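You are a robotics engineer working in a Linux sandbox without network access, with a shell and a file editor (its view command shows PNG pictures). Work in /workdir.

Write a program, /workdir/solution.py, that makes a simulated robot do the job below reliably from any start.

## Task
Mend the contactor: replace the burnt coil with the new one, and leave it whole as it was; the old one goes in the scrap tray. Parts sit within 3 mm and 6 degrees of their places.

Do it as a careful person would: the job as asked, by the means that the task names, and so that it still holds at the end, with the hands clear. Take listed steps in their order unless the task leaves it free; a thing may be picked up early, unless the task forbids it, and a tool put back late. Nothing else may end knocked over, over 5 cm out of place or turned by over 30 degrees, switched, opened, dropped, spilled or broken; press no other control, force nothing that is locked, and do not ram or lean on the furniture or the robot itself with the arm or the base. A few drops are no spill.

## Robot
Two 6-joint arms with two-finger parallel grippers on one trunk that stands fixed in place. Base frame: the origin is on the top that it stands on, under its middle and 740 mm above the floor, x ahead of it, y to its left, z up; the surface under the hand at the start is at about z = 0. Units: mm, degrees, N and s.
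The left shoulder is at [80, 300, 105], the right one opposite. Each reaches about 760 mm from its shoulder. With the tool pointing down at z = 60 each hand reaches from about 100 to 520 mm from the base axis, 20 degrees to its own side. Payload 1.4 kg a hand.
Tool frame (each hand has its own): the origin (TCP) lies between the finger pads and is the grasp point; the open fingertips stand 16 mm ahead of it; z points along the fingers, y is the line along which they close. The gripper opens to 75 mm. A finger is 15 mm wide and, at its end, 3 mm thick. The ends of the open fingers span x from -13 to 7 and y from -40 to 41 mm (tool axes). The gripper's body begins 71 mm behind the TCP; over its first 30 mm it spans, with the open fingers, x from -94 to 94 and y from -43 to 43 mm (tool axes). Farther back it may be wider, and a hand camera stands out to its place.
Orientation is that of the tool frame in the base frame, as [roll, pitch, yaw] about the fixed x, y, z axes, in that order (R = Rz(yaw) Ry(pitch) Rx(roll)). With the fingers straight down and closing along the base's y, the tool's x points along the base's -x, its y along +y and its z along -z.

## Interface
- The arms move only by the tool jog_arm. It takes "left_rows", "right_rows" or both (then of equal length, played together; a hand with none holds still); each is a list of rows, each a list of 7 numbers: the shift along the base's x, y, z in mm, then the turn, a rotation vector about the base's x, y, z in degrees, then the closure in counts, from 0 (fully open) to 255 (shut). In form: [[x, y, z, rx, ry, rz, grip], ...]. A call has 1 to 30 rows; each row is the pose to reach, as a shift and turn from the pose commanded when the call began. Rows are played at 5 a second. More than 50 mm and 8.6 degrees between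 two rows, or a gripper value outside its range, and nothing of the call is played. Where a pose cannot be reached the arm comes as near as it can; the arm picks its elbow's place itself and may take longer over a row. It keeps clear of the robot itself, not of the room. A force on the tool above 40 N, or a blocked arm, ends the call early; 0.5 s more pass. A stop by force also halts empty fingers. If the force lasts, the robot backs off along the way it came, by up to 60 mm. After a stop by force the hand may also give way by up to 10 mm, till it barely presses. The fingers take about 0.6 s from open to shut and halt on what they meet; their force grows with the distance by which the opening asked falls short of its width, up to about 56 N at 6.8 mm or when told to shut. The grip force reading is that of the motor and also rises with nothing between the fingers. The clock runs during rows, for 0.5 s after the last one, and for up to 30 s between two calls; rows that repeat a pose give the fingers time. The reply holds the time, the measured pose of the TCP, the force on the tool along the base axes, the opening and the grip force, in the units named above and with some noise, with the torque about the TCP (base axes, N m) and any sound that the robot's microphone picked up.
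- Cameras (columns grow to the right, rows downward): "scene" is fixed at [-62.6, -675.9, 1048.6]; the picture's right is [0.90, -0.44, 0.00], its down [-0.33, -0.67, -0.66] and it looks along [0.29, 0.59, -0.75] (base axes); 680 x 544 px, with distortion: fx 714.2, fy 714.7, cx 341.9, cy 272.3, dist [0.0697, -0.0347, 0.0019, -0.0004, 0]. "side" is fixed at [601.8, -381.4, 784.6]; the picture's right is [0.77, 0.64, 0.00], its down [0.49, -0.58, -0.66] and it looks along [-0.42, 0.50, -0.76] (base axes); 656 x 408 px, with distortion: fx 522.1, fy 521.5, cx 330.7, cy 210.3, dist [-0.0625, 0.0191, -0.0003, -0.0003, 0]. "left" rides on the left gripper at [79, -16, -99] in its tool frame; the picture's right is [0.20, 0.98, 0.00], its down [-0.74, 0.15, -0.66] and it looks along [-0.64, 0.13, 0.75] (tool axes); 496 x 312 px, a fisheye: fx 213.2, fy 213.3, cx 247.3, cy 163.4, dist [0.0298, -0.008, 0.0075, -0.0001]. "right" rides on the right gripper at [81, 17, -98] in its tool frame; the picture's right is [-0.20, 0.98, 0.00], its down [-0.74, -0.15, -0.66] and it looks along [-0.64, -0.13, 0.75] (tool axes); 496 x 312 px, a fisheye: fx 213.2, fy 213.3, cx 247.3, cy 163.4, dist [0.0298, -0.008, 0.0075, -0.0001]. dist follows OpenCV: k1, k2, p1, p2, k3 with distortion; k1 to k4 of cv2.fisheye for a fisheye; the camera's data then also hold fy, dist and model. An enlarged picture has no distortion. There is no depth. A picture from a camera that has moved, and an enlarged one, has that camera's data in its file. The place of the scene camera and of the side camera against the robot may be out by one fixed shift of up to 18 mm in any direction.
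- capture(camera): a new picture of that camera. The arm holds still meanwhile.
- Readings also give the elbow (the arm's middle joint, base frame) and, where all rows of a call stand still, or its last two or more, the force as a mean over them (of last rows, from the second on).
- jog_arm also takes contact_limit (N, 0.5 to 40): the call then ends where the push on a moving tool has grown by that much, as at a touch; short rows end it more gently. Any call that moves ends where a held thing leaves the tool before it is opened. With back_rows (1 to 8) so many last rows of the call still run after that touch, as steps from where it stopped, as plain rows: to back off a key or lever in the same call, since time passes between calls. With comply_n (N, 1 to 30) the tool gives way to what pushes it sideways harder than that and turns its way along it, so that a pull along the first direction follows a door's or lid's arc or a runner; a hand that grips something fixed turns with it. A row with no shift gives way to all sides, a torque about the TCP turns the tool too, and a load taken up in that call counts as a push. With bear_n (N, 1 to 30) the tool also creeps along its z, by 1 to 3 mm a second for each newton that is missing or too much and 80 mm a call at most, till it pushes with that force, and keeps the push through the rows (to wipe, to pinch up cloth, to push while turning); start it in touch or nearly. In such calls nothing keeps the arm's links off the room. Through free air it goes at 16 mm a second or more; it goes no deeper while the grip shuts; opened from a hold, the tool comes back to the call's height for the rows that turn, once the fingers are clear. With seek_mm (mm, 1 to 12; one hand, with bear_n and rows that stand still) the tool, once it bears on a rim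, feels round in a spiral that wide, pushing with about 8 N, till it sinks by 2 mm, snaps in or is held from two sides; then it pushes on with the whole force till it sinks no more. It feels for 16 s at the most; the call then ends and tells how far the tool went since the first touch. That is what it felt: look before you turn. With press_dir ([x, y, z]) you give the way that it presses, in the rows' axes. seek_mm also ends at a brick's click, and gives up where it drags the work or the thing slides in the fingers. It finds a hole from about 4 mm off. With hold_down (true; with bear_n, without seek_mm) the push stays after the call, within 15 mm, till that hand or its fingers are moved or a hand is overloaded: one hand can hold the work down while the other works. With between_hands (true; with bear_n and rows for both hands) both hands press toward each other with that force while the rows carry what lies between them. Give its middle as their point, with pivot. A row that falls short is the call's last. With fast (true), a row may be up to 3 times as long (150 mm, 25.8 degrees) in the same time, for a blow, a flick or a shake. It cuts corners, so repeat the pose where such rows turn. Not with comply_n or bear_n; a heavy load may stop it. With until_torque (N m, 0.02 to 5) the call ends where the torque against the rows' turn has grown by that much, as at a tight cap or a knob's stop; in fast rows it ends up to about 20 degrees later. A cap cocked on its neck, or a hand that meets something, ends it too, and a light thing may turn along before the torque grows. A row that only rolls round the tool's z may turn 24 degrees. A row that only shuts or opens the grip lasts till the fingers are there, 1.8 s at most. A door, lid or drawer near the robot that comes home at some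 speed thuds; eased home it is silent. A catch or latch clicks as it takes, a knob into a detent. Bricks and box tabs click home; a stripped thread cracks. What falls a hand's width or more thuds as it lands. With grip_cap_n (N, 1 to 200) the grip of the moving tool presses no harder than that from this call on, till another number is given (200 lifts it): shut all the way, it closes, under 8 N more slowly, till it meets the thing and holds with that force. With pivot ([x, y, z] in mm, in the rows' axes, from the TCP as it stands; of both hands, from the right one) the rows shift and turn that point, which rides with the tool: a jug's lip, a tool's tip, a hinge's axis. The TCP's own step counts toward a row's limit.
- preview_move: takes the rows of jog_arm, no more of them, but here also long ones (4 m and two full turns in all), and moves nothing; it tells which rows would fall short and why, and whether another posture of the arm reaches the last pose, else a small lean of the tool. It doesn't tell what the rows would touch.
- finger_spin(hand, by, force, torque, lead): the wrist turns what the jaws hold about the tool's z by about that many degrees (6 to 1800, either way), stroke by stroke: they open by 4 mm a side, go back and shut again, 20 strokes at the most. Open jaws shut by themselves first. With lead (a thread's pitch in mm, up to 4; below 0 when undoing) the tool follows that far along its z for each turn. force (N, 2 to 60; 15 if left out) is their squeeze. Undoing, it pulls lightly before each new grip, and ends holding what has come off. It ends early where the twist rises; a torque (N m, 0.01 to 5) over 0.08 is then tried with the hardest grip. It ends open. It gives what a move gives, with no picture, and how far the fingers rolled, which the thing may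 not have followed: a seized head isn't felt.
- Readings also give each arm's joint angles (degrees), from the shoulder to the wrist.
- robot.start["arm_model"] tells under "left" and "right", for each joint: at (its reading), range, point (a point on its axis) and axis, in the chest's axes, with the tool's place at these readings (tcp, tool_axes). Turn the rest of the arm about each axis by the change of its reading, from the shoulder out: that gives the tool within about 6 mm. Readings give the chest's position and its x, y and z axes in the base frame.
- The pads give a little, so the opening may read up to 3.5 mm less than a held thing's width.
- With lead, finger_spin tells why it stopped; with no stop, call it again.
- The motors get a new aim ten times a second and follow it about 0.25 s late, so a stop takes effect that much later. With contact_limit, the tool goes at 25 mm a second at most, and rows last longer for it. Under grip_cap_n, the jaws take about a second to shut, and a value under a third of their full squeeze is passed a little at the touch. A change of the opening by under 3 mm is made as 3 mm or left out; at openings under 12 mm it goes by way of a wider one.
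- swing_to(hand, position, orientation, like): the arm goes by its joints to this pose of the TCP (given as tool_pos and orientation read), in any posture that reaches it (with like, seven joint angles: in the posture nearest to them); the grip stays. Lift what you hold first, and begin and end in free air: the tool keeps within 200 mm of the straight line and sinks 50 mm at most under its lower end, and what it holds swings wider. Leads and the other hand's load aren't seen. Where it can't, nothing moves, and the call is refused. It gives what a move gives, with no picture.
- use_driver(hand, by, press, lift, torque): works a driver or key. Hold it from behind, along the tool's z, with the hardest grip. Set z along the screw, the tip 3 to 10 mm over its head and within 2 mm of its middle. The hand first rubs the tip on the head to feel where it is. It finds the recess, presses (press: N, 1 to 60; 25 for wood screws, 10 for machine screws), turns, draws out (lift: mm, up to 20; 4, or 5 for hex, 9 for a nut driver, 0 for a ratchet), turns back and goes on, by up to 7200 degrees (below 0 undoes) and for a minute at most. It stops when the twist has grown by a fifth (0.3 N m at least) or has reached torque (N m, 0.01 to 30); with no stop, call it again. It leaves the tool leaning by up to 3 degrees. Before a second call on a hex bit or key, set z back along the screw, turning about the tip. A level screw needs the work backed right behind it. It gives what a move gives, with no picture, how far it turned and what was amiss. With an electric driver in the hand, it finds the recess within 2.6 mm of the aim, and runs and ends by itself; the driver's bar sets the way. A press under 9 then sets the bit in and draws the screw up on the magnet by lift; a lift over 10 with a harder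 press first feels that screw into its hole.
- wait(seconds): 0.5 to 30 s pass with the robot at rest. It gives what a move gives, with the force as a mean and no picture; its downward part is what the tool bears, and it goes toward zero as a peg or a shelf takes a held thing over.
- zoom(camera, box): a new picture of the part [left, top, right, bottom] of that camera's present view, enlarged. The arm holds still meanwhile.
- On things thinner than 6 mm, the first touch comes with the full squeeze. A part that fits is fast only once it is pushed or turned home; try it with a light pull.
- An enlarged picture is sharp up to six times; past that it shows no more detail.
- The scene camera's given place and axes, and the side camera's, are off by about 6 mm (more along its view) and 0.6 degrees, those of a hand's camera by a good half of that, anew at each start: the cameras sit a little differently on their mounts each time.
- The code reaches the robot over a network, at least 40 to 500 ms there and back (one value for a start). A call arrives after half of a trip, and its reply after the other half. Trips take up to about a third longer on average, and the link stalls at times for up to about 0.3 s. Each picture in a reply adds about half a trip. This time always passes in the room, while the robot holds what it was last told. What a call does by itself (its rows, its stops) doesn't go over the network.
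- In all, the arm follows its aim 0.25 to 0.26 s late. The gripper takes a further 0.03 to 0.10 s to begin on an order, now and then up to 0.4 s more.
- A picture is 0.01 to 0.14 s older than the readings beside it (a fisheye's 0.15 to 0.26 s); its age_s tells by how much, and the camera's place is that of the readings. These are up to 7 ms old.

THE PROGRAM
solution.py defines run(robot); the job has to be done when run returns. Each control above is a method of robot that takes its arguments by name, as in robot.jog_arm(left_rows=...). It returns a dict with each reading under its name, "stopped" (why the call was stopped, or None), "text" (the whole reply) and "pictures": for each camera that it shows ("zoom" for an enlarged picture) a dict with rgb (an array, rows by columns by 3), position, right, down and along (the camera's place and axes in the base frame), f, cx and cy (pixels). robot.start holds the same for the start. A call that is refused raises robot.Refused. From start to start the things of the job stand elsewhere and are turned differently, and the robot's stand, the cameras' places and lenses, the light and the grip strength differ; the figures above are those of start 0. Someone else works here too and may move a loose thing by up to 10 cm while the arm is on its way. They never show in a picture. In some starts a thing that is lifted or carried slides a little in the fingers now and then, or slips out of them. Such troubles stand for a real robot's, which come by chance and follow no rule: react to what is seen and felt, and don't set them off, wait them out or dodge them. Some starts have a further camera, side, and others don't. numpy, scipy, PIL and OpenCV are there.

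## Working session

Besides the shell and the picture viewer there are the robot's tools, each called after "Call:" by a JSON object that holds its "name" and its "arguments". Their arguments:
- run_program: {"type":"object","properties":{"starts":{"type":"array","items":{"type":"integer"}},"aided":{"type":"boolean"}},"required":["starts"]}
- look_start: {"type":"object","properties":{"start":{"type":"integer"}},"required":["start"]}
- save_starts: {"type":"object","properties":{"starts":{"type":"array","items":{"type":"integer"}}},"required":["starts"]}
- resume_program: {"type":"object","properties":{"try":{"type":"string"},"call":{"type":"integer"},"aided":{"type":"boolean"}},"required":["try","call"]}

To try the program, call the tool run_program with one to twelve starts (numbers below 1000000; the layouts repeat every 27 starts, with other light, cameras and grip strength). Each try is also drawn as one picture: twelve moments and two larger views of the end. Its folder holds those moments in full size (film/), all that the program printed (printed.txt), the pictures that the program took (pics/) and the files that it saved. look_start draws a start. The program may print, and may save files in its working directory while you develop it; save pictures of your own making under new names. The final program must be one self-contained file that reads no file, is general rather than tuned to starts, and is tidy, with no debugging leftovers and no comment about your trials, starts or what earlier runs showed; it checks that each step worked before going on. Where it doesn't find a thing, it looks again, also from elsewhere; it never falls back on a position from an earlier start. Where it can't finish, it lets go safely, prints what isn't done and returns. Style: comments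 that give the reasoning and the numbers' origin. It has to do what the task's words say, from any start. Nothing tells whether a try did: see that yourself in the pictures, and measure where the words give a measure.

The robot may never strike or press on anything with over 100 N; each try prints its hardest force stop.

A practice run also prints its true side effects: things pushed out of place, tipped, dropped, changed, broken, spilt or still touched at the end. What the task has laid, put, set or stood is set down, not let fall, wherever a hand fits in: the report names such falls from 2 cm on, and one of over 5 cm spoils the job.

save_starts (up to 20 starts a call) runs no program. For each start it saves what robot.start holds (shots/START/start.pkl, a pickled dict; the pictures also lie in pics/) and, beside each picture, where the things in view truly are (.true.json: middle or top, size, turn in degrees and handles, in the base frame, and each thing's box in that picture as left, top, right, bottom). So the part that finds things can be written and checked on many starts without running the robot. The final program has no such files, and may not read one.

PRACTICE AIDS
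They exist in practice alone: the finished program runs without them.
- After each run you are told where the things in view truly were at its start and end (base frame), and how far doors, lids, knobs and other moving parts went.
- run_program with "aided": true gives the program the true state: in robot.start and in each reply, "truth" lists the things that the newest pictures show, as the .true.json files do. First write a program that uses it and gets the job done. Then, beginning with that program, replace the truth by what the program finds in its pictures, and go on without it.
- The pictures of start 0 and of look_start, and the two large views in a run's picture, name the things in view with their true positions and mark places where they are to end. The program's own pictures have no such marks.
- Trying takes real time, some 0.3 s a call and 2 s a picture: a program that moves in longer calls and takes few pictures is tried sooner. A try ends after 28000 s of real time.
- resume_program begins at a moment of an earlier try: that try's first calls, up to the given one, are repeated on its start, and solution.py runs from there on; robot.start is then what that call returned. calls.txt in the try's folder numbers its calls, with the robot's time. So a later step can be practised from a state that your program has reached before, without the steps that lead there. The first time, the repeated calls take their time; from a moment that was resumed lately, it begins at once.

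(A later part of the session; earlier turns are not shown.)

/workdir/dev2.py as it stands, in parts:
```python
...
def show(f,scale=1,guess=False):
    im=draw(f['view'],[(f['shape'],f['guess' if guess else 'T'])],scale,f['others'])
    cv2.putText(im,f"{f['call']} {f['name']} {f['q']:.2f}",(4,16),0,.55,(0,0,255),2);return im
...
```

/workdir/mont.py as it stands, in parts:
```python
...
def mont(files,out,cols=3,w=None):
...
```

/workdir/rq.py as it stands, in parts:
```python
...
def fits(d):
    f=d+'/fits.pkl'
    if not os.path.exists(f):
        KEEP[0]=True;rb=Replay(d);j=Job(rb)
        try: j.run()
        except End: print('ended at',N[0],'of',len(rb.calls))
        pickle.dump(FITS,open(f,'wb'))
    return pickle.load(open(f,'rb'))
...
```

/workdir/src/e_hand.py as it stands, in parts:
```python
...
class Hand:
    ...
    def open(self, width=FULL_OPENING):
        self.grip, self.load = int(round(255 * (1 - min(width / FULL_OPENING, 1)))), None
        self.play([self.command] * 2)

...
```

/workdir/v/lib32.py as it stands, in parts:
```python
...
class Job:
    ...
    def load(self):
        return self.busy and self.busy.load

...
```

```bash
cd /workdir && cat > t61.py <<'E'
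import pickle,sys,numpy as np
s,C=pickle.load(open(sys.argv[1]+'/calls.pkl','rb'))
for i in range(int(sys.argv[2]),int(sys.argv[3])+1):
    n,k,r=C[i-1]
    if n!='jog_arm': print(i,n);continue
    h='left' if 'left_rows' in k else 'right'
    print(i,h,len(k[h+'_rows']),np.round(k[h+'_rows'][-1],1),{a:b for a,b in k.items() if 'rows' not in a},r[h+'_tool_pos'],r[h+'_orientation'],r[h+'_contact_force'],r[h+'_grip_width'],r['stopped'])
E
python3 t61.py runs/032_start61 286 307; cat src/e_hand.py
```

```text
286 zoom
287 left 6 [-3.00e-01 -6.00e-01 -1.06e+01 -1.00e-01  2.00e-01 -9.00e-01  2.55e+02] {} [346.3, 22.8, 113.4] [179.3, 18.8, 178.2] [0.1, 1.0, -2.1] 39.5 None
288 left 4 [-2.00e-01 -1.00e-01  1.00e-01  0.00e+00 -0.00e+00  4.00e-01  2.55e+02] {} [346.5, 23.1, 113.5] [179.5, 18.7, 178.9] [-0.2, 1.1, -2.6] 39.5 None
289 left 4 [ 2.00e-01  3.00e-01  1.00e-01 -2.00e-01  1.00e-01  6.00e-01  2.55e+02] {} [345.7, 22.7, 113.3] [179.5, 18.5, 179.4] [-0.9, 1.1, -3.6] 39.5 None
290 left 4 [ 6.00e-01 -8.00e-01  0.00e+00  1.00e-01 -1.00e-01 -8.00e-01  2.55e+02] {} [347.4, 21.1, 113.5] [179.7, 19.0, 178.9] [0.1, 0.6, -1.9] 39.5 None
291 left 4 [-3.00e-01  2.00e-01 -1.00e-01  2.00e-01 -0.00e+00 -2.00e-01  2.55e+02] {} [346.8, 22.3, 113.6] [179.4, 18.8, 178.4] [0.3, -0.9, -1.2] 39.5 None
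292 zoom
293 left 2 [-1.00e-01 -2.00e-01 -7.40e+00  8.00e-01  8.00e-01 -1.00e-01  2.55e+02] {} [346.8, 22.1, 108.9] [179.0, 18.3, 178.3] [-0.4, 1.3, -1.8] 39.5 None
294 left 2 [  0.   -0.   -3.    0.3   0.3  -0.  255. ] {} [346.6, 22.0, 107.4] [178.8, 18.1, 178.2] [-0.1, 1.5, -1.5] 39.5 None
295 left 2 [  0.   -0.   -3.    0.3   0.3   0.  255. ] {} [346.6, 22.2, 102.5] [178.2, 17.5, 178.0] [-1.2, 2.1, -2.3] 39.5 None
296 left 1 [ 2.00e-01  1.00e-01  2.60e+00 -3.00e-01 -2.00e-01  0.00e+00  2.55e+02] {} [346.6, 22.4, 102.6] [178.2, 17.5, 178.0] [-1.9, 2.8, -3.8] 39.5 None
297 left 2 [-0.00e+00  2.00e-01 -7.70e+00  8.00e-01  8.00e-01 -0.00e+00  2.55e+02] {} [346.9, 22.0, 99.3] [178.0, 17.2, 178.0] [-1.5, 1.1, -2.5] 39.5 None
298 left 2 [ -0.    0.   -3.    0.3   0.3   0.  255. ] {} [346.7, 21.4, 96.2] [177.7, 17.0, 177.8] [-0.5, 1.1, -0.3] 39.5 None
299 left 2 [-1.00e-01  1.00e-01 -3.00e+00  3.00e-01  3.00e-01 -0.00e+00  2.55e+02] {} [347.4, 22.0, 96.0] [177.7, 17.0, 177.9] [-1.1, 1.4, -0.3] 39.5 None
300 left 2 [-1.00e-01  1.00e-01 -3.00e+00  3.00e-01  3.00e-01  0.00e+00  2.55e+02] {} [347.7, 21.4, 96.3] [177.7, 17.0, 177.9] [-2.3, 1.2, 1.3] 39.5 None
301 left 2 [-1.00e-01  1.00e-01 -3.00e+00  3.00e-01  3.00e-01  0.00e+00  2.55e+02] {} [347.6, 20.9, 96.1] [177.5, 16.8, 177.8] [-1.7, 2.9, 1.0] 39.5 None
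302 left 2 [-1.00e-01  1.00e-01 -3.00e+00  3.00e-01  3.00e-01 -0.00e+00  2.55e+02] {} [348.1, 21.3, 95.9] [177.5, 16.8, 177.9] [-0.7, 0.8, 4.8] 39.5 None
303 left 1 [ 2.00e+00 -1.60e+00  1.63e+01 -1.80e+00 -1.80e+00  1.00e-01  2.55e+02] {} [348.0, 21.2, 96.8] [177.5, 16.9, 177.9] [-1.4, 2.0, -2.2] 39.5 None
304 zoom
305 left 2 [ 0.  0.  0.  0.  0.  0. 51.] {} [348.6, 20.5, 97.4] [177.6, 17.0, 177.9] [-1.6, 1.1, -0.5] 59.5 None
306 left 12 [-0.   0.  40.5 -0.1 -0.2 -0.  51. ] {} [350.3, 19.3, 138.7] [178.1, 17.5, 178.0] [-0.9, 0.8, -0.4] 59.5 None
307 zoom
# ----------------------------------------------------------------------------------------------
# A hand. Its readings are off by up to a centimetre and some degrees, so every sight of a known
# thing feeds a Kalman filter that holds the errors of the arm's foot, its joints and its tool.
# ----------------------------------------------------------------------------------------------

ERROR_SPREAD = np.r_[4, 4, 4, 1, 1, 1, [2] * 6, 3, 3, 3, 2, 2, 2]  # foot, joints, tool: 2 to 6 degrees in all
PLAY = 0.12  # degrees of backlash in a joint, which no reading shows
# Degrees by which each joint's command lies beyond it when it has turned down, and up (from the readings).
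# The shoulder's friction grows with its load; its figures hold with the tool 330 mm out.
FRICTION = np.array([(-0.4, -1.0, -0.7, -0.45, -0.45, -0.4), (0.4, 0.55, 0.4, 0.45, 0.5, 0.45)])
STIFFNESS = np.array([70, 65, 70, 15, 15, 15])  # N m a radian: the force readings against the joints' lag
SHOULDER = np.eye(6)[1]
FULL_OPENING = 75.0


class Trouble(Exception):
    """A step did not go as planned; the caller looks afresh and tries again."""


def aimed(position, pitch=0.0, yaw=0.0):
    """The tool pointing down, then pitched forward and turned about the vertical."""
    return shift(*position) @ spin(0, 0, yaw) @ spin(0, 180 - pitch, 0)


class Hand:
    def __init__(self, robot, name, side):
        self.robot, self.name, self.side = robot, name, side
        self.arm = Kinematics(robot.start, name)
        # The elbow is straight at about 15 degrees; past 131 the hand can meet its own arm (preview_move tells so).
        self.arm.limits[2] = 28, 131
        self.note(robot.start)
        self.command, self.grip = self.read, 0
        self.lens = WideView(robot.start["pictures"][name])
        self.listed_mount = self.mount = inv(self.read) @ self.lens.T
        self.error, self.doubt, self.q_seen = np.zeros(18), np.diag(ERROR_SPREAD ** 2.0), self.q
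        self.friction = FRICTION
        self.mat = np.array(MAT, float)  # the mat's colour to this camera
        self.load, self.hold = None, None  # the part that it holds, and that part's pose in the tool's frame

    def note(self, reply):
        turn = Rotation.from_euler("xyz", reply[self.name + "_orientation"], degrees=True)
        self.read = pose(turn.as_matrix(), reply[self.name + "_tool_pos"])
        self.q = self.arm.joints(self.read)
        self.width = reply[self.name + "_grip_width"]
        self.force = np.array(reply[self.name + "_contact_force"])

    # -- where it truly is

    def tool_at(self, q, error=None):
        error = self.error if error is None else error
        return twist(error[:6]) @ self.arm.forward(q + error[6:12]) @ twist(error[12:])

    def joints_for(self, tools):
        return self.arm.joints(inv(twist(self.error[:6])) @ tools @ inv(twist(self.error[12:]))) - self.error[6:12]

    def slack(self, q):
        """Degrees to the nearest joint limit; negative where out of reach."""
        return np.minimum(q - self.arm.limits[:, 0], self.arm.limits[:, 1] - q).min(-1)

    def within_limits(self, q, spare=1):
        """At its limit the wrist stops, and the tool pitches forward instead."""
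        return np.clip(q, self.arm.limits[:, 0] + spare, self.arm.limits[:, 1] - spare)

    @property
    def tool(self):
        return self.tool_at(self.q)

    @property
    def camera(self):
        return self.tool @ self.mount

    @property
    def skin(self):
        """Points on the fingers and the load, in the tool's frame."""
        fingers = finger_points(round(self.width))[::2]
        return np.vstack([fingers, apply(self.hold, self.load.skin)]) if self.load else fingers

    # -- seeing

    def zoom(self, points):
        """An enlarged view of these points of the room, no finer than the shapes are known: 4 pixels a mm."""
        X = apply(inv(self.camera), points)
        picture = self.robot.zoom(camera=self.name, box=self.lens.box_for(X))["pictures"]["zoom"]
        return self.placed(View(picture, np.clip(4 * X[:, 2].mean() / picture["f"], 0.3, 1)))

    def faces(self, point):
        return bool(self.lens.shows(apply(inv(self.camera), point)))

    def capture(self):
        view = self.placed(WideView(self.robot.capture(camera=self.name)["pictures"][self.name]))
        colours = view.smooth[:view.rgb.shape[0] // 2].reshape(-1, 3)  # the near half, where the mat prevails
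        bluish = colours[(colours[:, 2] > 1.2 * colours[:, 0]) & (colours[:, 2] > 50)]
        if len(bluish) > 0.15 * len(colours):
            self.mat = np.median(bluish, axis=0)
        return view

    def placed(self, view):
        """Takes the reading that comes with a picture, and gives the picture its true place."""
        self.read = view.T @ inv(self.listed_mount)
        self.q = self.arm.joints(self.read)
        # What the filter leaves out (backlash, flex) grows with the way that a joint has gone.
        way = np.abs(self.q - self.q_seen)
        self.doubt[6:12, 6:12] += np.diag(PLAY ** 2 + (0.012 * way) ** 2)
        view.T, self.q_seen = self.camera, self.q
        return view

    def find_mount(self):
        """The camera sits about 3 mm and 0.4 degrees off its listed place; the open fingers show where."""
        fingers = finger_shape(self.width)
        view = self.zoom(apply(self.tool, fingers.points))
        fit = Fit(view, fingers, inv(self.listed_mount), [3, 3, 3, 0.4, 0.4, 0.4], about=self.listed_mount)
        if fit.quality > 0.35:
            self.mount = inv(fit.T)
        return fit.quality > 0.35

    def in_front(self):
        """Fingers and load, as they stand before the camera."""
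        scene = [(finger_shape(round(self.width)), inv(self.mount))]
        return scene + ([(self.load.shape, inv(self.mount) @ self.hold)] if self.load else [])

    def measure(self, view, shape, T, freedom, others):
        """Fits a shape that should stand at T, give or take its freedom (six spreads, in the room's axes)."""
        about = inv(T) @ shift(*apply(T, shape.middle))
        guess = inv(self.camera) @ T
        cameras = [self.tool_at(self.q, self.error + step) @ self.mount for step in 0.01 * np.eye(18)]
        J = np.array([untwist(inv(camera @ guess @ about) @ T @ about) for camera in cameras]).T / 0.01
        spread = J @ self.doubt @ J.T + np.diag(np.square(freedom))
        scene = self.in_front() + [(other, inv(self.camera) @ place) for other, place in others]
        far = np.sqrt(np.trace(spread[:3, :3])) > 4
        fit = Fit(view, shape, guess, np.linalg.cholesky(spread), scene, about, wide=1 + far)
        gain = self.doubt @ J.T @ np.linalg.inv(spread)
        fit.error = self.error + gain @ untwist(inv(guess @ about) @ fit.T @ about)
        fit.doubt = self.doubt - gain @ (spread - np.linalg.inv(np.linalg.inv(spread) + fit.information)) @ gain.T
        fit.place = self.tool_at(self.q, fit.error) @ self.mount @ fit.T
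        return fit

    def believe(self, fit):
        self.error, self.doubt = fit.error, (fit.doubt + fit.doubt.T) / 2

    def anchor(self, move):
        """Moves the hand's idea of the room along the table, and leaves that much open till the next sight."""
        self.error[:6] = untwist(move @ twist(self.error[:6]))
        self.doubt[:6, :6] += np.diag(np.square([15, 15, 0, 0, 0, 2]))

    # -- moving

    def play(self, poses, **options):
        """Sends these poses (as the readings count them) as rows. Returns why it was stopped, if it was."""
        steps = np.vstack([line(a, b, 45, 8) for a, b in zip([self.command, *poses], poses)])
        for first in range(0, len(steps), 30):
            batch = steps[first:first + 30]
            rows = [[*map(float, between(self.command, T)), self.grip] for T in batch]
            self.reply = self.robot.jog_arm(**{self.name + "_rows": rows}, **options)
            self.note(self.reply)
            stop = self.reply["stopped"] or ("out of reach" if "out of reach" in self.reply["text"] else None)
            self.command = self.read if stop else batch[-1]
            # A joint's reading is off by some degrees, so its end may come sooner than the model says.
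            for joint in set(re.findall(r"joint ([1-6]) at its end", self.reply["text"])):
                self.arm.limits[int(joint) - 1] += 4, -4
            if stop:
                return stop
        return None

    def loading(self, q):
        """The factor on each joint's friction in these postures."""
        out = np.linalg.norm((self.arm.forward(q)[..., :3, 3] - self.arm.points[0])[..., :2], axis=-1)
        return 1 + np.multiply.outer(np.maximum(out / 330, 0.5) - 1, SHOULDER)

    def driven(self, q, sense=0):
        """What to command so that the joints, turning in this sense, come to q.

        With no sense a joint rests in the middle of its dead band, where it does not creep.
        """
        low, high = self.friction
        return self.arm.forward(q + self.loading(q) * (high + low + sense * (high - low)) / 2)

    def follow(self, path, pace, free=True):
        """Goes through these joint angles at `pace` mm a row, and rests. A free move tells about the friction."""
        corners = np.vstack([self.q, path])
        tools = self.arm.forward(corners)
        way = np.r_[0, np.cumsum([max(size(d[:3]), 4 * size(d[3:]), 1e-6) for d in map(between, tools, tools[1:])])]
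        count = int(np.ceil(1.3 * way[-1] / pace))
        k = np.arange(count + 1) / count
        eased = way[-1] * (k - 0.12 * np.sin(2 * np.pi * k))
        rows = np.array([np.interp(eased, way, joint) for joint in corners.T]).T
        sense = np.sign(np.diff(rows, axis=0)) * (np.ptp(corners, axis=0) > 0.07)
        led = self.driven(rows[1:], sense)
        stop = self.play([*led, led[-1], led[-1], self.driven(rows[-1])])
        if stop:
            raise Trouble(stop)
        if free:
            self.learn(rows[0], rows[-1], sense[-1])

    def learn(self, start, aim, sense):
        """Half of a joint's miss is chance, half is friction. One that has not moved needs more than its miss."""
        miss = aim - self.q
        if miss[3] > 1.5 and self.q[3] > self.arm.limits[3, 1] - 10:  # that is not friction but the wrist's end
            self.arm.limits[3, 1] = self.q[3]
            return
        stuck = (sense * (self.q - start) < 0.3 * sense * (aim - start)) & (sense * miss > 0.12)
        telling = (sense != 0) | (np.abs(miss) > 0.3)
        change = np.where(stuck, miss + 0.12 * sense, 0.5 * miss * telling) / self.loading(aim)
        low, high = np.clip(self.friction + change * np.array([sense <= 0, sense >= 0]), -3, 3)
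        self.friction = np.array([np.where(sense > 0, np.minimum(low, high - 0.4), low),
                                  np.where(sense < 0, np.maximum(high, low + 0.4), high)])
        if np.abs(self.friction).max() > 2.9:  # friction alone stays under 2 degrees
            raise Trouble("something is in the hand's way")

    def straight(self, goal, pace=8.0, free=True):
        """Goes along a straight line to a true pose; returns by how much it fell short."""
        path = self.joints_for(line(self.tool, goal))
        if self.slack(path).min() < min(self.slack(self.q), 0) - 4:
            raise Trouble("out of reach")
        self.follow(self.within_limits(path, -1), pace, free)
        return between(self.tool, goal)

    def rise(self, height):
        """Goes straight up to this height. With the wrist at its limit, it pitches forward about its load's foot."""
        foot = (self.tool @ self.hold if self.load else self.tool)[:3, 3]
        axis = np.cross(level(foot - self.arm.points[0]), UP)
        pitched = np.array([turned(self.tool, foot, pitch * axis) for pitch in np.arange(0, 20, 0.25)])
        steps = [self.joints_for(raised(pitched, lift)) for lift in np.arange(3, height - self.tool[2, 3] + 2, 3)]
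        path = [q[self.slack(q) > 1][0] for q in steps if self.slack(q).max() > 1]
        if path:
            self.follow(path, pace=6, free=False)

    def nudge(self, goal, point):
        """A small move that must be exact at this point of the room; repeated while the readings say that it helps.

        Each joint that moves comes to rest some 0.15 degrees off by chance. So only those are moved that
        leave the least error to be expected, with height and tilt counting less than the place.
        """
        weight = 1 / np.array([0.4, 0.4, 1.2, 1.0, 1.0, 0.7])

        def change(T):
            return weight * untwist(shift(*-point) @ T @ inv(self.tool) @ shift(*point))

        def outcome(joints):
            step = np.linalg.lstsq(J * joints, wanted, rcond=1e-6)[0]
            return size(wanted - J @ step) ** 2 + size(0.15 * J * joints) ** 2, list(step)
        if size(change(goal) / weight) > 9:
            self.straight(goal, pace=5)
        for attempt in range(4):
            J, wanted = np.array([change(T) for T in self.tool_at(self.q + 0.01 * np.eye(6))]).T / 0.01, change(goal)
            expected, step = min(outcome(joints) for joints in product((0, 1), repeat=6) if any(joints))
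            if attempt and expected > size(wanted) ** 2 - 1.5 or size(wanted / weight) > 12:
                break
            self.follow([self.q + step], pace=4)

    def lower(self, most, push=10):
        """Lets the tool down by `most` mm, or till it is held back by `push` mm (0.7 N each); returns whether it was.

        Near the table the shoulder alone moves it about straight down, and more evenly than several joints would.
        """
        q, top = self.q, self.tool[2, 3]
        step = SHOULDER / (top - self.tool_at(q + SHOULDER)[2, 3])
        for depth in np.arange(3, most + push + 4, 3):
            stop = self.play([self.driven(q + depth * step, SHOULDER)] * 2)
            if stop:
                raise Trouble(stop)
            sunk = top - self.tool[2, 3]
            if sunk > most or depth - sunk > push:
                break
        self.relax()
        return sunk <= most

    def leads(self, force):
        """By how much the joints' commands must run ahead for this force (a vector) and nothing else.

        A command that merely lies beyond the tool also twists it, which jams a part in its guides.
        """
        lever = np.degrees(self.tool_at(self.q + 0.01 * np.eye(6))[:, :3, 3] - self.tool[:3, 3]) / 0.01 / 1000
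        return np.degrees(lever @ force / STIFFNESS)

    def bear(self, force):
        """Pulls or pushes with this force. Returns why it was stopped, if it was."""
        return self.play([self.driven(self.q + self.leads(force))] * 2)

    def feel_round(self):
        """Bears down with 4 N and goes round a spiral, out to 3 mm and back, so that a part on a rim drops in."""
        turn = np.linspace(0, 3.5, 50)
        radius = np.minimum(turn, 6 * (3.5 - turn))
        tools = [shift(r * np.cos(a), r * np.sin(a), 0) @ self.tool for r, a in zip(radius, 2 * np.pi * turn)]
        self.follow(self.joints_for(np.array(tools)) + self.leads(-4 * UP), pace=2, free=False)
        self.relax()

    def relax(self):
        """Takes the command back to where the tool is, so that it no longer pushes."""
        self.play([self.driven(self.q)])

    def open(self, width=FULL_OPENING):
        self.grip, self.load = int(round(255 * (1 - min(width / FULL_OPENING, 1)))), None
        self.play([self.command] * 2)

    def shut(self, force):
        self.grip = 255
        self.play([self.command] * 6, grip_cap_n=force)
```

```bash
cd /workdir && awk -F'[][]' '$2>=92 && $2<=140' runs/032_start68/log.txt | grep -v "fit BASE" | cut -c1-170 | head -80
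```

```text
[92]     fit CARRIER q=0.93 n=350 f=411 d=[-0.3 -0.1  0.3 -0.   0.2 -0. ]
[92]     gap 2.08 2.68
[95]   nudge z 89.8 short [-0.  -0.1 -0.8  0.3 -0.3  0.1] F [-0.1  0.3  0.3] fr [-1.  -0.4  1.1  0.2]
[96]     fit CARRIER q=0.93 n=352 f=406 d=[ 0.   0.1 -0.   0.1  0.1  0. ]
[96]     gap 1.34 1.20
[97]   shut w 39.5
[98]   straight l to [375.2  35.3  97.9] short [ 1.2 -0.9  2.5 -0.3 -0.3  0. ] F [-1.2  1.5 -2.6] w 39.5
[99]   straight l to [375.2  35.3 120.9] short [ 1.3 -1.3  9.8 -0.9 -1.  -0.1] F [-1.6  1.6 -4.1] w 39.5
[100]     fit CARRIER q=0.90 n=372 f=414 d=[ 0.5 -0.5 -0.3 -0.3 -0.1 -0.5]
[100] > put left table t=208.9
[100]   lacking 6
[101]   rise to 120.7 got 111.4 slack 19.7
[102]     fit CARRIER q=0.90 n=372 f=418 d=[ 0.   0.1 -0.   0.1 -0.   0.1]
[102]   lacking 3
[103]   rise to 118.3 got 108.6 slack 18.6
[104]     fit CARRIER q=0.90 n=372 f=420 d=[ 0.  -0.   0.  -0.1 -0.1 -0.1]
[104]   lacking 6
[105]   rise to 119.0 got 109.3 slack 16.8
[106]     fit CARRIER q=0.90 n=372 f=422 d=[ 0.   0.  -0.   0.1  0.  -0. ]
[106]   lacking 6
[107]   rise to 119.4 got 111.6 slack 14.8
[108]     fit CARRIER q=0.91 n=372 f=424 d=[-0.1  0.1  0.   0.   0.1  0. ]
[108] !! TROUBLE in put: the carrier does not get clear
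[108] > recover  t=217.6
[109] > put left table t=218.9
[109]   lacking 6
[110]   rise to 121.3 got 117.3 slack 12.6
[111]     fit CARRIER q=0.90 n=372 f=425 d=[ 0.  -0.1 -0.  -0.1 -0.  -0.1]
[111]   lacking 0
[111]   leaving table [190. -68.   0.   0.   0. -60.] q=[74. 21. 98. 44. 92. 18.] hold=[ -6.5   0.1  37.2  -0.2 -14.6   0.4]
[111]   route left n=25 top=132
[113]     fit CARRIER q=0.85 n=366 f=540 d=[ 0.2  0.1 -0.1  0.1 -0.   0.1]
[114]   carry True
[115]     fit CARRIER q=0.89 n=366 f=541 d=[-0.   0.1  0.1  0.1 -0.1  0. ]
[116] > set_down left  t=229.5
[117]   straight l to [186.7 -62.2  45.1] short [ 0.9 -0.8  1.3 -0.1  0.1  0.1] F [-0.6  2.  -2.6] w 39.5
[124]   lower 25.0 held=True z 2.2 F [-0.9  1.1 -2.3]
[126]   rise to 84.5 got 87.1 slack 32.2
[127]     fit CARRIER q=0.85 n=353 f=644 d=[ 1.1  1.  -0.7 -0.1 -1.8  0.3]
[127] > take spring table t=243.8
[127]   taking left q=[43. 17. 98. 44. 93. 15.] grasp=[ -5.   3.  21.  -5. -20. -30.] w=30 (30, 25, 50)
[127]   in seat spring True [0. 0. 0. 0. 0. 0.]
[127]   route left n=23 top=114
[130]     fit SPRING q=0.86 n=546 f=457 d=[-0.5  0.6  0.2 -0.2 -0.5 -0.7]
[130]     gap 0.75 -0.19
[131]   straight l to [375.2  39.   99.4] short [-1.   0.9  0.  -0.   0.2  0.1] F [ 1.4 -0.3  0.3] w 49.6
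[132]   straight l to [375.2  39.   71.4] short [-0.5  0.2 -0.8  0.1 -0.2 -0.5] F [ 0.7 -2.8  0. ] w 49.6
[132] > steer left spring    t=253.9
[133]     fit SPRING q=0.84 n=571 f=400 d=[ 0.1 -0.1  0.  -0.4 -0.2 -0. ]
[133]     gap 0.83 2.09
[134]   shut w 29.1
[135]   straight l to [376.3  38.2  78.2] short [ 0.1 -0.4 -0.3  0.   0.1  0. ] F [-0.4 -0.1 -0.2] w 29.1
[136]   straight l to [376.3  38.2  96.2] short [-0.2  0.3 -0.4  0.2  0.2  0. ] F [-1.5  0.7 -1.2] w 29.1
[137]     fit SPRING q=0.88 n=587 f=445 d=[ 2.  -1.1 -0.7  0.1  0.2  0.1]
[137] > put left table t=261.5
[137]   lacking 0
[137]   leaving table [334. -92.   0.   0.   0. -30.] q=[58. 34. 82. 42. 89.  2.] hold=[ -6.    3.1  23.8  -5.1 -19.6 -29.7]
[137]   route left n=20 top=112
[139]     fit SPRING q=0.92 n=594 f=546 d=[-0.2  0.2  0.2  0.2  0.1 -0.1]
[140]   carry True
```

```bash
cd /workdir && awk -F'[][]' '$2>=215 && $2<=330' runs/032_start68/log.txt | grep -v -E "fit SPRING q=0.[0-5]|route" | cut -c1-150 | head -110
```

```text
[215]   straight l to [376.3  35.5  47.5] short [-0.3  0.5 -0.3  0.  -0.1  0.2] F [ 0.4  0.8 -1.2] w 45.4
[221]   lower 6.3 held=True z 20.2 F [-0.5  0.7 -2.2]
[222]     fit NEW_COIL q=0.84 n=361 f=378 d=[ 0.2 -0.  -0.  -0.1 -0.6 -0. ]
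[222]     fit BASE q=0.96 n=1028 f=378 d=[-0.2 -0.3 -0.3  0.  -0.1 -0. ]
[224]   rise to 79.8 got 83.4 slack 18.3
[225]     fit BASE q=0.95 n=1517 f=439 d=[0.2 0.6 0.  0.  0.  0. ]
[225]     fit NEW_COIL q=0.97 n=422 f=439 d=[-0.4 -0.4  0.  -0.9 -0.1 -0.3]
[225]   in seat new coil True [-0.8 -0.2  0.3 -0.5  0.2 -0.6]
[225] > take spring seat t=392.3
[225]   taking right q=[ 43.  10. 114.  39. 109.  42.] grasp=[ -5.  -3.  22.   4. -15.  30.] w=30 (30, 15, 50)
[230] > find spring t=409.4
[230] > pick_out right spring   t=409.4
[234]     fit BASE q=0.19 n=1264 f=884 d=[-14.2  -4.8 -11.4  -1.6   2.    0.3]
[234] > pick_out right spring    t=420.0
[239]     fit BASE q=0.94 n=1328 f=804 d=[ 1.2  3.8  0.1  0.2 -0.   0. ]
[242]     fit BASE q=0.92 n=1294 f=859 d=[-0.7 -2.2 -0.2 -0.  -0.   0. ]
[246]     fit BASE q=0.83 n=1337 f=772 d=[-1.5 -3.  -0.3 -0.1  0.4 -0.2]
[249]     fit BASE q=0.18 n=1246 f=908 d=[-14.6  -0.6  -9.6  -1.3   2.    0.7]
[251]     fit BASE q=0.08 n=1562 f=909 d=[ 16.1 -10.4   8.6   0.5  -1.3  -1. ]
[251] > pick_out right spring    t=459.8
[252]     fit SPRING q=0.74 n=449 f=980 d=[ -1.3   0.1   3.5   2.8  -1.  -11.3]
[252]     fit SPRING q=0.62 n=468 f=980 d=[ 3.4 -1.5  3.7 -2.4  1.6  5.9]
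[253]     fit SPRING q=0.81 n=453 f=1207 d=[  1.3   8.6   2.6   3.7   0.8 -14.1]
[253]     fit SPRING q=0.83 n=453 f=1207 d=[-5.6 12.4  2.2  3.3  1.9 -9.1]
[253]   in seat new coil True [-0.8 -0.2  0.3 -0.5  0.2 -0.6]
[253] > take spring seat t=459.8
[253]   taking right q=[ 45.   9. 115.  32.  99.  18.] grasp=[ -5.  -3.  22.   4. -15.  30.] w=30 (30, 15, 50)
[256]     fit SPRING q=0.80 n=306 f=637 d=[-17.9  -0.  -11.5  -0.9   1.6  -2.4]
[256]     gap 4.38 1.12
[257]   straight r to [314.  -64.   50.6] short [ 1.1  0.5  0.7  0.  -0.2 -0. ] F [ 1.1 -0.6 -1. ] w 49.6
[258]   straight r to [314.  -64.   22.6] short [-0.3  0.2 -0.6 -0.   0.2  0.1] F [ 0.2 -0.2 -0.7] w 49.6
[258] > steer right spring    t=472.2
[259]     fit SPRING q=0.90 n=549 f=575 d=[-6.4 -6.7  4.3  2.8 -1.4 -3.7]
[259]     gap 9.26 -2.24
[260]   straight r to [312.4 -66.   22.9] short [-2.3 -0.8 -0.8 -0.3  0.   0.6] F [2.  1.8 1.3] w 49.6
[263]   nudge z 22.9 short [-0.2 -0.5 -0.4 -0.1 -0.3  0.4] F [-0.3  0.9  0. ] fr [-0.7 -0.4  0.6  0.6]
[264]     fit SPRING q=0.88 n=591 f=570 d=[ 0.8  0.5  3.  -0.1  0.  -3.4]
[264]     gap 0.84 -3.20
[266]   nudge z 24.6 short [ 0.7  0.2 -0.2 -0.2 -0.1 -0.2] F [1.3 0.7 0.5] fr [-0.7 -0.4  0.6  0.6]
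[267]     fit SPRING q=0.89 n=605 f=573 d=[ 0.2  0.   0.3 -0.   0.1 -3.8]
[267]     gap 1.45 -0.45
[268]   shut w 29.1
[269]   straight r to [312.1 -66.4  31.7] short [ 1.3  1.7  1.3  0.4 -0.4  0.1] F [0.8 1.3 1. ] w 29.1
[270]   straight r to [312.1 -66.4  39.7] short [ 1.2  0.6  2.   0.4 -0.2 -0.2] F [-0.9 -1.1 -0.8] w 29.1
[271]     fit SPRING q=0.90 n=584 f=572 d=[ 0.6  0.2  0.3  0.2 -0.3 -0.8]
[271]   in seat new coil True [-0.8 -0.2  0.3 -0.5  0.2 -0.6]
[271] > put right seat t=489.9
[271]   lacking 0
[271]   leaving seat [381.  35.  48.   0.   0.  -1.] q=[49. 29. 76. 53. 98. 20.] hold=[ -5.8  -3.4  21.5   4.3 -14.3  31.1]
[274]   carry True
[274] > insert right   t=497.0
[274] > steer right spring    t=497.0
[275]     fit BASE q=0.13 n=1239 f=461 d=[ 1.8 -2.1 -1.7 -0.7  0.1  1.6]
[275] !! TROUBLE in steer: the work is not seen
[275] > recover  t=497.0
[277]   rise to 96.1 got 99.8 slack 22.4
[277]   in seat new coil True [-0.8 -0.2  0.3 -0.5  0.2 -0.6]
[277] > put right seat t=500.4
[277]   lacking 0
[277]   leaving seat [381.  35.  48.   0.   0.  29.] q=[ 48.  27.  80.  49.  90. -10.] hold=[ -5.6  -2.9  23.1   3.3 -15.9  30.7]
[278]   carry True
[278] > insert right   t=503.9
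[278] > steer right spring    t=503.9
[279]     fit SPRING q=0.61 n=571 f=467 d=[ 8.4  4.5  5.7  0.5 -3.3  0.3]
[279]     fit BASE q=0.14 n=1354 f=467 d=[ 7.  -9.5 -0.3 -0.4 -0.  -0.1]
[279] !! TROUBLE in steer: the work is not seen
[279] > recover  t=503.9
[280]   rise to 96.1 got 96.9 slack 28.5
[280]   in seat new coil True [-0.8 -0.2  0.3 -0.5  0.2 -0.6]
[280] > put right table t=505.8
[280]   lacking 0
[280]   leaving table [ 454. -164.    0.    0.    0.  -30.] q=[ 21.  19. 103.  37.  99.  21.] hold=[ -5.3  -2.8  21.1   3.6 -14.3  31.2]
[282]     fit SPRING q=0.92 n=587 f=571 d=[ 0.2  0.4 -0.1 -0.5 -0.  -0.7]
[283]   carry True
[284]     fit SPRING q=0.92 n=590 f=572 d=[ 0.1 -0.1 -0.  -0.1 -0.1 -0.9]
[285] > set_down right  t=514.8
[286]   straight r to [ 447.6 -164.3   29.3] short [ 0.3 -1.2  0.4 -0.1  0.   0.2] F [ 0.3 -0.1 -0.2] w 29.1
[295]   lower 25.0 held=True z -2.2 F [-1.7  0.5 -1.4]
[297]   rise to 49.3 got 49.1 slack 33.2
[298]     fit SPRING q=0.87 n=570 f=643 d=[-1.8  3.2 -0.3  5.  -2.  -0. ]
[298]   in seat new coil True [-0.8 -0.2  0.3 -0.5  0.2 -0.6]
[298] > take spring seat t=530.9
[298]   taking right q=[ 18.  16. 109.  32.  79. -38.] grasp=[ -0.  -5.  22.  12. -12.  89.] w=30 (30, 20, 50)
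[301]     fit SPRING q=0.92 n=589 f=634 d=[-5.8  0.5  2.3 -2.3 -0.9 -5.6]
[301]     gap 3.71 -0.42
[302]   straight r to [ 446.6 -166.9   49.4] short [ 0.2  1.3  0.4  0.3 -0.1  0.2] F [-0.2  0.1 -1.6] w 49.0
[303]   straight r to [ 446.6 -166.9   21.4] short [-1.2  0.3 -1.   0.   0.2 -0.2] F [-0.6 -0.6 -0.1] w 49.0
[303] > steer right spring    t=541.0
[304]     fit SPRING q=0.93 n=598 f=574 d=[-1.9 -0.6 -0.7 -0.1 -0.4 -3.5]
[304]     gap 3.29 3.17
[308]   nudge z 19.0 short [ 0.1  0.6 -0.1 -0.7 -1.5  0.2] F [-1.5 -0.8 -1. ] fr [-1.  -0.5  0.6  0.6]
[309]     fit SPRING q=0.94 n=598 f=572 d=[ 1.  -0.5 -0.8  0.   0.2 -3.7]
[309]     gap 1.66 0.34
[310]   nudge z 18.5 short [-0.6  0.1 -1.5 -0.5 -1.  -0.1] F [2.6 1.  0.5] fr [-1.  -0.5  0.6  0.6]
[311]     fit SPRING q=0.94 n=598 f=572 d=[ 0.2 -0.3  0.7  0.1 -0.1 -3.7]
[311]     gap 0.57 0.35
[312]   shut w 29.1
[313]   straight r to [ 446.6 -167.1   26.5] short [-0.2 -1.2 -0.3 -0.   0.1 -0.1] F [ 0.3 -0.1 -0.8] w 29.1
[314]   straight r to [ 446.6 -167.1   39.5] short [-0.9 -1.  -0.5 -0.1  0.5  0. ] F [ 3.1 -0.6 -0.4] w 29.1
[315]     fit SPRING q=0.92 n=584 f=571 d=[-0.   0.7  0.3  0.1  0.1 -1.1]
[315]   in seat new coil True [-0.8 -0.2  0.3 -0.5  0.2 -0.6]
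[315] > put right seat t=556.6
[315]   lacking 0
[315]   leaving seat [381.  35.  48.   0.   0.  14.] q=[ 47.  33.  69.  63.  78. -55.] hold=[  0.4  -5.8  22.1  12.7 -10.4  90.9]
[318]   carry True
[318] > insert right   t=565.4
[318] > steer right spring    t=565.4
[319]     fit SPRING q=0.78 n=577 f=470 d=[ 0.5  2.1 -1.1 -4.1  0.5 -0.6]
[319]     fit BASE q=0.33 n=1165 f=470 d=[-17.4  -6.   -7.6  -2.2   0.3   2.4]
[319] !! TROUBLE in steer: the work is not seen
```

```bash
cd /workdir && awk -F'[][]' '$2<=60' runs/032_start68/log.txt | cut -c1-130 | head -90; echo ...; awk -F'[][]' '$2>=225 && $2<=256' runs/032_start68/log.txt | cut -c1-130 | awk '{k=$1 $2 $3; if(c[k]++<3) print}' | head -70
```

```text
[2]     fit fingers q=0.82 n=246 f=424 d=[ 1.7  3.8 -3.1 -0.5  0.6 -0. ]
[3]   route left n=51 top=164
[6]     fit fingers q=0.65 n=249 f=428 d=[-3.9 -0.8  1.3  0.2  0.4  0.1]
[7]   route right n=50 top=164
[8] > survey  t=20.8
[8]   route left n=50 top=165
[11]     fit WHOLE q=0.87 n=1667 f=316 d=[-16.9  15.6   8.   -0.6  -1.5   2.9]
[11]     fit WHOLE q=0.87 n=1667 f=316 d=[-12.5  17.5   7.9  -0.8  -1.5 -12.1]
[11]     fit WHOLE q=0.86 n=1667 f=316 d=[-28.5  16.    7.9  -0.4  -1.6  17.8]
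[11]     fit WHOLE q=0.57 n=1521 f=316 d=[-7.2  9.8 -9.2 -0.6  0.8  2.5]
[12]     fit WHOLE q=0.93 n=1683 f=823 d=[-12.5  12.2   8.   -0.7  -1.3  -0.4]
[12]     fit WHOLE q=0.93 n=1683 f=823 d=[-9.6  8.8  7.7 -0.6 -1.3 -0.2]
[12]   route left n=51 top=164
[13]   route right n=50 top=163
[16]     fit WHOLE q=0.92 n=1716 f=353 d=[-30.3 -36.5  20.1  -2.5  -9.6 -16.8]
[16]     fit WHOLE q=0.92 n=1716 f=353 d=[-20.  -41.1  20.1  -1.2  -9.8  -1.9]
[16]     fit WHOLE q=0.58 n=1681 f=353 d=[-12.2  -4.4  -3.7   0.2  -3.2 -22.3]
[16]     fit WHOLE q=0.45 n=1628 f=353 d=[-1.1 -7.2 -5.6  6.7 -5.4 -7. ]
[17]     fit WHOLE q=0.92 n=1734 f=760 d=[ -9.3 -32.2  19.5  -0.  -10.    2.7]
[17]     fit WHOLE q=0.92 n=1734 f=760 d=[ -3.3 -23.3  18.7   0.1  -9.9   2.8]
[17]   route right n=54 top=169
[18]   route left n=51 top=163
[20]     fit BASE q=0.99 n=679 f=797 d=[ 1.3 -4.1 -2.1 -0.1 -0.4  0.1]
[21]   route left n=33 top=191
[23]     fit BASE q=0.78 n=810 f=923 d=[-15.   -9.9   3.6  -2.3   1.1  -0.3]
[24]   route left n=73 top=188
[25]   route right n=54 top=171
[27]     fit BASE q=0.97 n=727 f=777 d=[ 0.4  4.8 -0.1 -0.7 -0.6  0.3]
[28]   route right n=33 top=183
[30]     fit BASE q=0.18 n=1107 f=890 d=[-13.3  -6.3  -7.2  -1.2   1.8   0.4]
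[31] > find scrap tray t=76.0
[31]   route right n=74 top=184
[32]   route left n=45 top=198
[35]     fit BASE q=0.88 n=865 f=970 d=[-1.  -0.8  3.5 -0.4  0.1  0.1]
[35] > pick_out left scrap tray    t=92.2
[37]     fit BASE q=0.98 n=868 f=964 d=[-0.   1.3  0.4 -0.3  0.1  0.1]
[37] > pick_out left scrap tray    t=92.2
[38]   route left n=52 top=194
[40]   route right n=50 top=167
[42]     fit BASE q=0.97 n=742 f=770 d=[ 1.  -0.   1.3  0.2 -0.1 -0.2]
[42] > pick_out right scrap tray    t=107.8
[43]     fit TRAY q=0.99 n=476 f=493 d=[ 0.8  1.9  1.8  0.1 -0.1 -5.8]
[43]     fit TRAY q=0.99 n=476 f=493 d=[-0.8 -1.9  1.8 -0.1  0.1 -5.8]
[43]     fit TRAY q=0.99 n=476 f=493 d=[ 1.9 -2.5  1.8  0.1 -0.1  9.2]
[43]     fit TRAY q=0.99 n=476 f=493 d=[-1.9  2.5  1.8 -0.1  0.1  9.2]
[44]     fit TRAY q=0.99 n=475 f=732 d=[ 0.1 -0.4  1.1 -0.2 -0.1 -0. ]
[44]     fit TRAY q=0.99 n=475 f=732 d=[ 0.1 -0.7  0.9 -0.1 -0.  -0. ]
[44] > find new coil t=107.8
[44]   route right n=49 top=173
[45]   route left n=45 top=198
[48]     fit BASE q=0.98 n=799 f=958 d=[ 0.7  1.1  0.4 -0.1 -0.   0.1]
[48] > pick_out left new coil    t=125.0
[49]     fit NEW_COIL q=0.94 n=695 f=879 d=[ 2.4 -2.4 -0.8 -0.3 -0.2 -4.5]
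[49]     fit NEW_COIL q=0.94 n=695 f=879 d=[-2.4  2.4 -0.8  0.3  0.2 -4.5]
[49]     fit NEW_COIL q=0.94 n=695 f=879 d=[-1.2  1.8 -0.8  0.3  0.2 10.5]
[49]     fit NEW_COIL q=0.94 n=695 f=879 d=[ 1.2 -1.8 -0.8 -0.3 -0.2 10.5]
[50]     fit NEW_COIL q=0.94 n=700 f=1150 d=[ 0.3 -0.5 -1.  -0.2  0.  -0.1]
[50]     fit NEW_COIL q=0.94 n=700 f=1150 d=[-0.3 -0.1 -0.8 -0.1  0.1 -0. ]
[50] > take cover table t=125.0
[50]   taking left q=[43. 23. 84. 60. 99. 44.] grasp=[ -5.   0.  60.   0. -15.   0.] w=56 (60, 95, 75)
[50]   in seat cover True [0. 0. 0. 0. 0. 0.]
[50]   route left n=69 top=196
[53]     fit BASE q=0.86 n=542 f=499 d=[-5.1 -3.9 -3.1 -0.2 -0.2  0.1]
[53]     fit COVER q=1.00 n=590 f=499 d=[-0.3  0.2  0.3 -0.  -0.   0. ]
[54]   cover_turn 0
[54]     gap 0.36 -0.32
[55]   straight l to [375.1  35.6 144.1] short [ 0.1  0.4  1.8 -0.4 -0.1  0.2] F [ 0.6  1.1 -0.5] w 74.8
[56]   straight l to [375.1  35.6  86.1] short [-0.1 -1.1  0.4 -0.1 -0.1 -0.1] F [-0.3 -0.6 -1. ] w 74.8
[56] > steer left cover    t=141.5
[57]     fit BASE q=0.98 n=584 f=359 d=[-1.2 -0.8  0.1  0.  -0.1 -0.2]
[57]     fit COVER q=0.99 n=602 f=359 d=[-0.1  0.1  0.3 -0.1  0.3  0.2]
[57]     gap 2.28 0.95
[59]   nudge z 84.4 short [ 0.  -0.8 -0.8  0.3 -0.5 -0.2] F [ 0.4 -0.8  0.1] fr [-1.  -0.5  0.5  0.5]
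[60]     fit BASE q=1.00 n=549 f=358 d=[ 0.6  0.6 -0.1  0.  -0.1  0.1]
[60]     fit COVER q=0.99 n=602 f=358 d=[-0.  -0.1 -0.  -0.1  0.1 -0.2]
[60]     gap 1.72 0.89
...
[225]     fit BASE q=0.95 n=1517 f=439 d=[0.2 0.6 0.  0.  0.  0. ]
[225]     fit NEW_COIL q=0.97 n=422 f=439 d=[-0.4 -0.4  0.  -0.9 -0.1 -0.3]
[225]   in seat new coil True [-0.8 -0.2  0.3 -0.5  0.2 -0.6]
[225] > take spring seat t=392.3
[225]   taking right q=[ 43.  10. 114.  39. 109.  42.] grasp=[ -5.  -3.  22.   4. -15.  30.] w=30 (30, 15, 50)
[225]   route left n=84 top=163
[227]   route right n=77 top=164
[230]     fit SPRING q=0.04 n=447 f=646 d=[-12.1  -0.   -4.3  -0.4   0.2   0.2]
[230] > find spring t=409.4
[230] > pick_out right spring   t=409.4
[231]     fit SPRING q=0.00 n=575 f=360 d=[ 12.8 -35.2  18.4   1.2  -1.9  -0.8]
[231]     fit SPRING q=0.14 n=162 f=360 d=[ 21.8 -15.8   4.6  -2.   -3.4  -5.4]
[231]     fit SPRING q=0.17 n=167 f=360 d=[-13.7 -16.8   9.3  -1.9   3.4  -2.7]
[231]   route right n=23 top=181
[234]     fit BASE q=0.19 n=1264 f=884 d=[-14.2  -4.8 -11.4  -1.6   2.    0.3]
[234] > pick_out right spring    t=420.0
[235]     fit SPRING q=0.19 n=483 f=562 d=[23.6 -7.3 13.3 -1.9 -3.1  1.8]
[235]     fit SPRING q=0.19 n=462 f=562 d=[ 9.6 21.3 12.5  1.7 -2.8 -0.7]
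[235]     fit SPRING q=0.13 n=467 f=562 d=[20.5 -6.5 17.5 -1.9 -3.6  0.7]
[235]   route right n=73 top=196
[236]   route left n=49 top=167
[239]     fit BASE q=0.94 n=1328 f=804 d=[ 1.2  3.8  0.1  0.2 -0.   0. ]
[240]   route left n=33 top=190
[242]     fit BASE q=0.92 n=1294 f=859 d=[-0.7 -2.2 -0.2 -0.  -0.   0. ]
[243]   route left n=76 top=203
[244]   route right n=50 top=166
[246]     fit BASE q=0.83 n=1337 f=772 d=[-1.5 -3.  -0.3 -0.1  0.4 -0.2]
[247]   route right n=33 top=181
[249]     fit BASE q=0.18 n=1246 f=908 d=[-14.6  -0.6  -9.6  -1.3   2.    0.7]
[251]     fit BASE q=0.08 n=1562 f=909 d=[ 16.1 -10.4   8.6   0.5  -1.3  -1. ]
[251] > pick_out right spring    t=459.8
[252]     fit SPRING q=0.74 n=449 f=980 d=[ -1.3   0.1   3.5   2.8  -1.  -11.3]
[252]     fit SPRING q=0.57 n=462 f=980 d=[ 0.5  3.3  3.6 -0.4 -0.6  8.1]
[252]     fit SPRING q=0.59 n=469 f=980 d=[ 4.1 -0.2  3.8 -1.6  0.3  1.9]
[253]     fit SPRING q=0.81 n=453 f=1207 d=[  1.3   8.6   2.6   3.7   0.8 -14.1]
[253]     fit SPRING q=0.83 n=453 f=1207 d=[-5.6 12.4  2.2  3.3  1.9 -9.1]
[253]   in seat new coil True [-0.8 -0.2  0.3 -0.5  0.2 -0.6]
[253] > take spring seat t=459.8
[253]   taking right q=[ 45.   9. 115.  32.  99.  18.] grasp=[ -5.  -3.  22.   4. -15.  30.] w=30 (30, 15, 50)
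[253]   route right n=28 top=176
[256]     fit SPRING q=0.80 n=306 f=637 d=[-17.9  -0.  -11.5  -0.9   1.6  -2.4]
[256]     gap 4.38 1.12
```

```bash
cd /workdir && cat > t62.py <<'E'
from rq import *
F=fits('runs/032_start68')
ims=[]
for c in (23,30,234,251,275,319):
    f=[f for f in F if f['call']==c and f['name']=='BASE'][0]
    print(c,np.sqrt(np.diag(f['spread']@f['spread'].T)).round(1),f['wide'],f['view'].rgb.shape,f['guess'][:3,3].round())
    ims.append(cv2.resize(show(f,guess=True),(480,480)))
mont(ims,'v/a.png',3)
E
python3 t62.py
```

```text
23 [7.  6.8 5.2 1.3 1.1 0.7] 2 (496, 496, 3) [-110.  -56.  355.]
30 [6.8 6.7 6.2 1.3 1.1 0.8] 2 (496, 496, 3) [161. -44. 359.]
234 [7.9 7.7 7.1 1.4 1.3 1. ] 2 (496, 496, 3) [162. -45. 355.]
251 [7.  6.9 6.6 1.3 1.1 0.8] 2 (496, 496, 3) [156. -44. 359.]
275 [3.3 3.2 3.9 0.7 0.6 0.9] 2 (496, 496, 3) [ -3. -78. 190.]
319 [4.1 4.  3.7 0.9 0.8 1.2] 2 (496, 496, 3) [ -4. -77. 191.]
```

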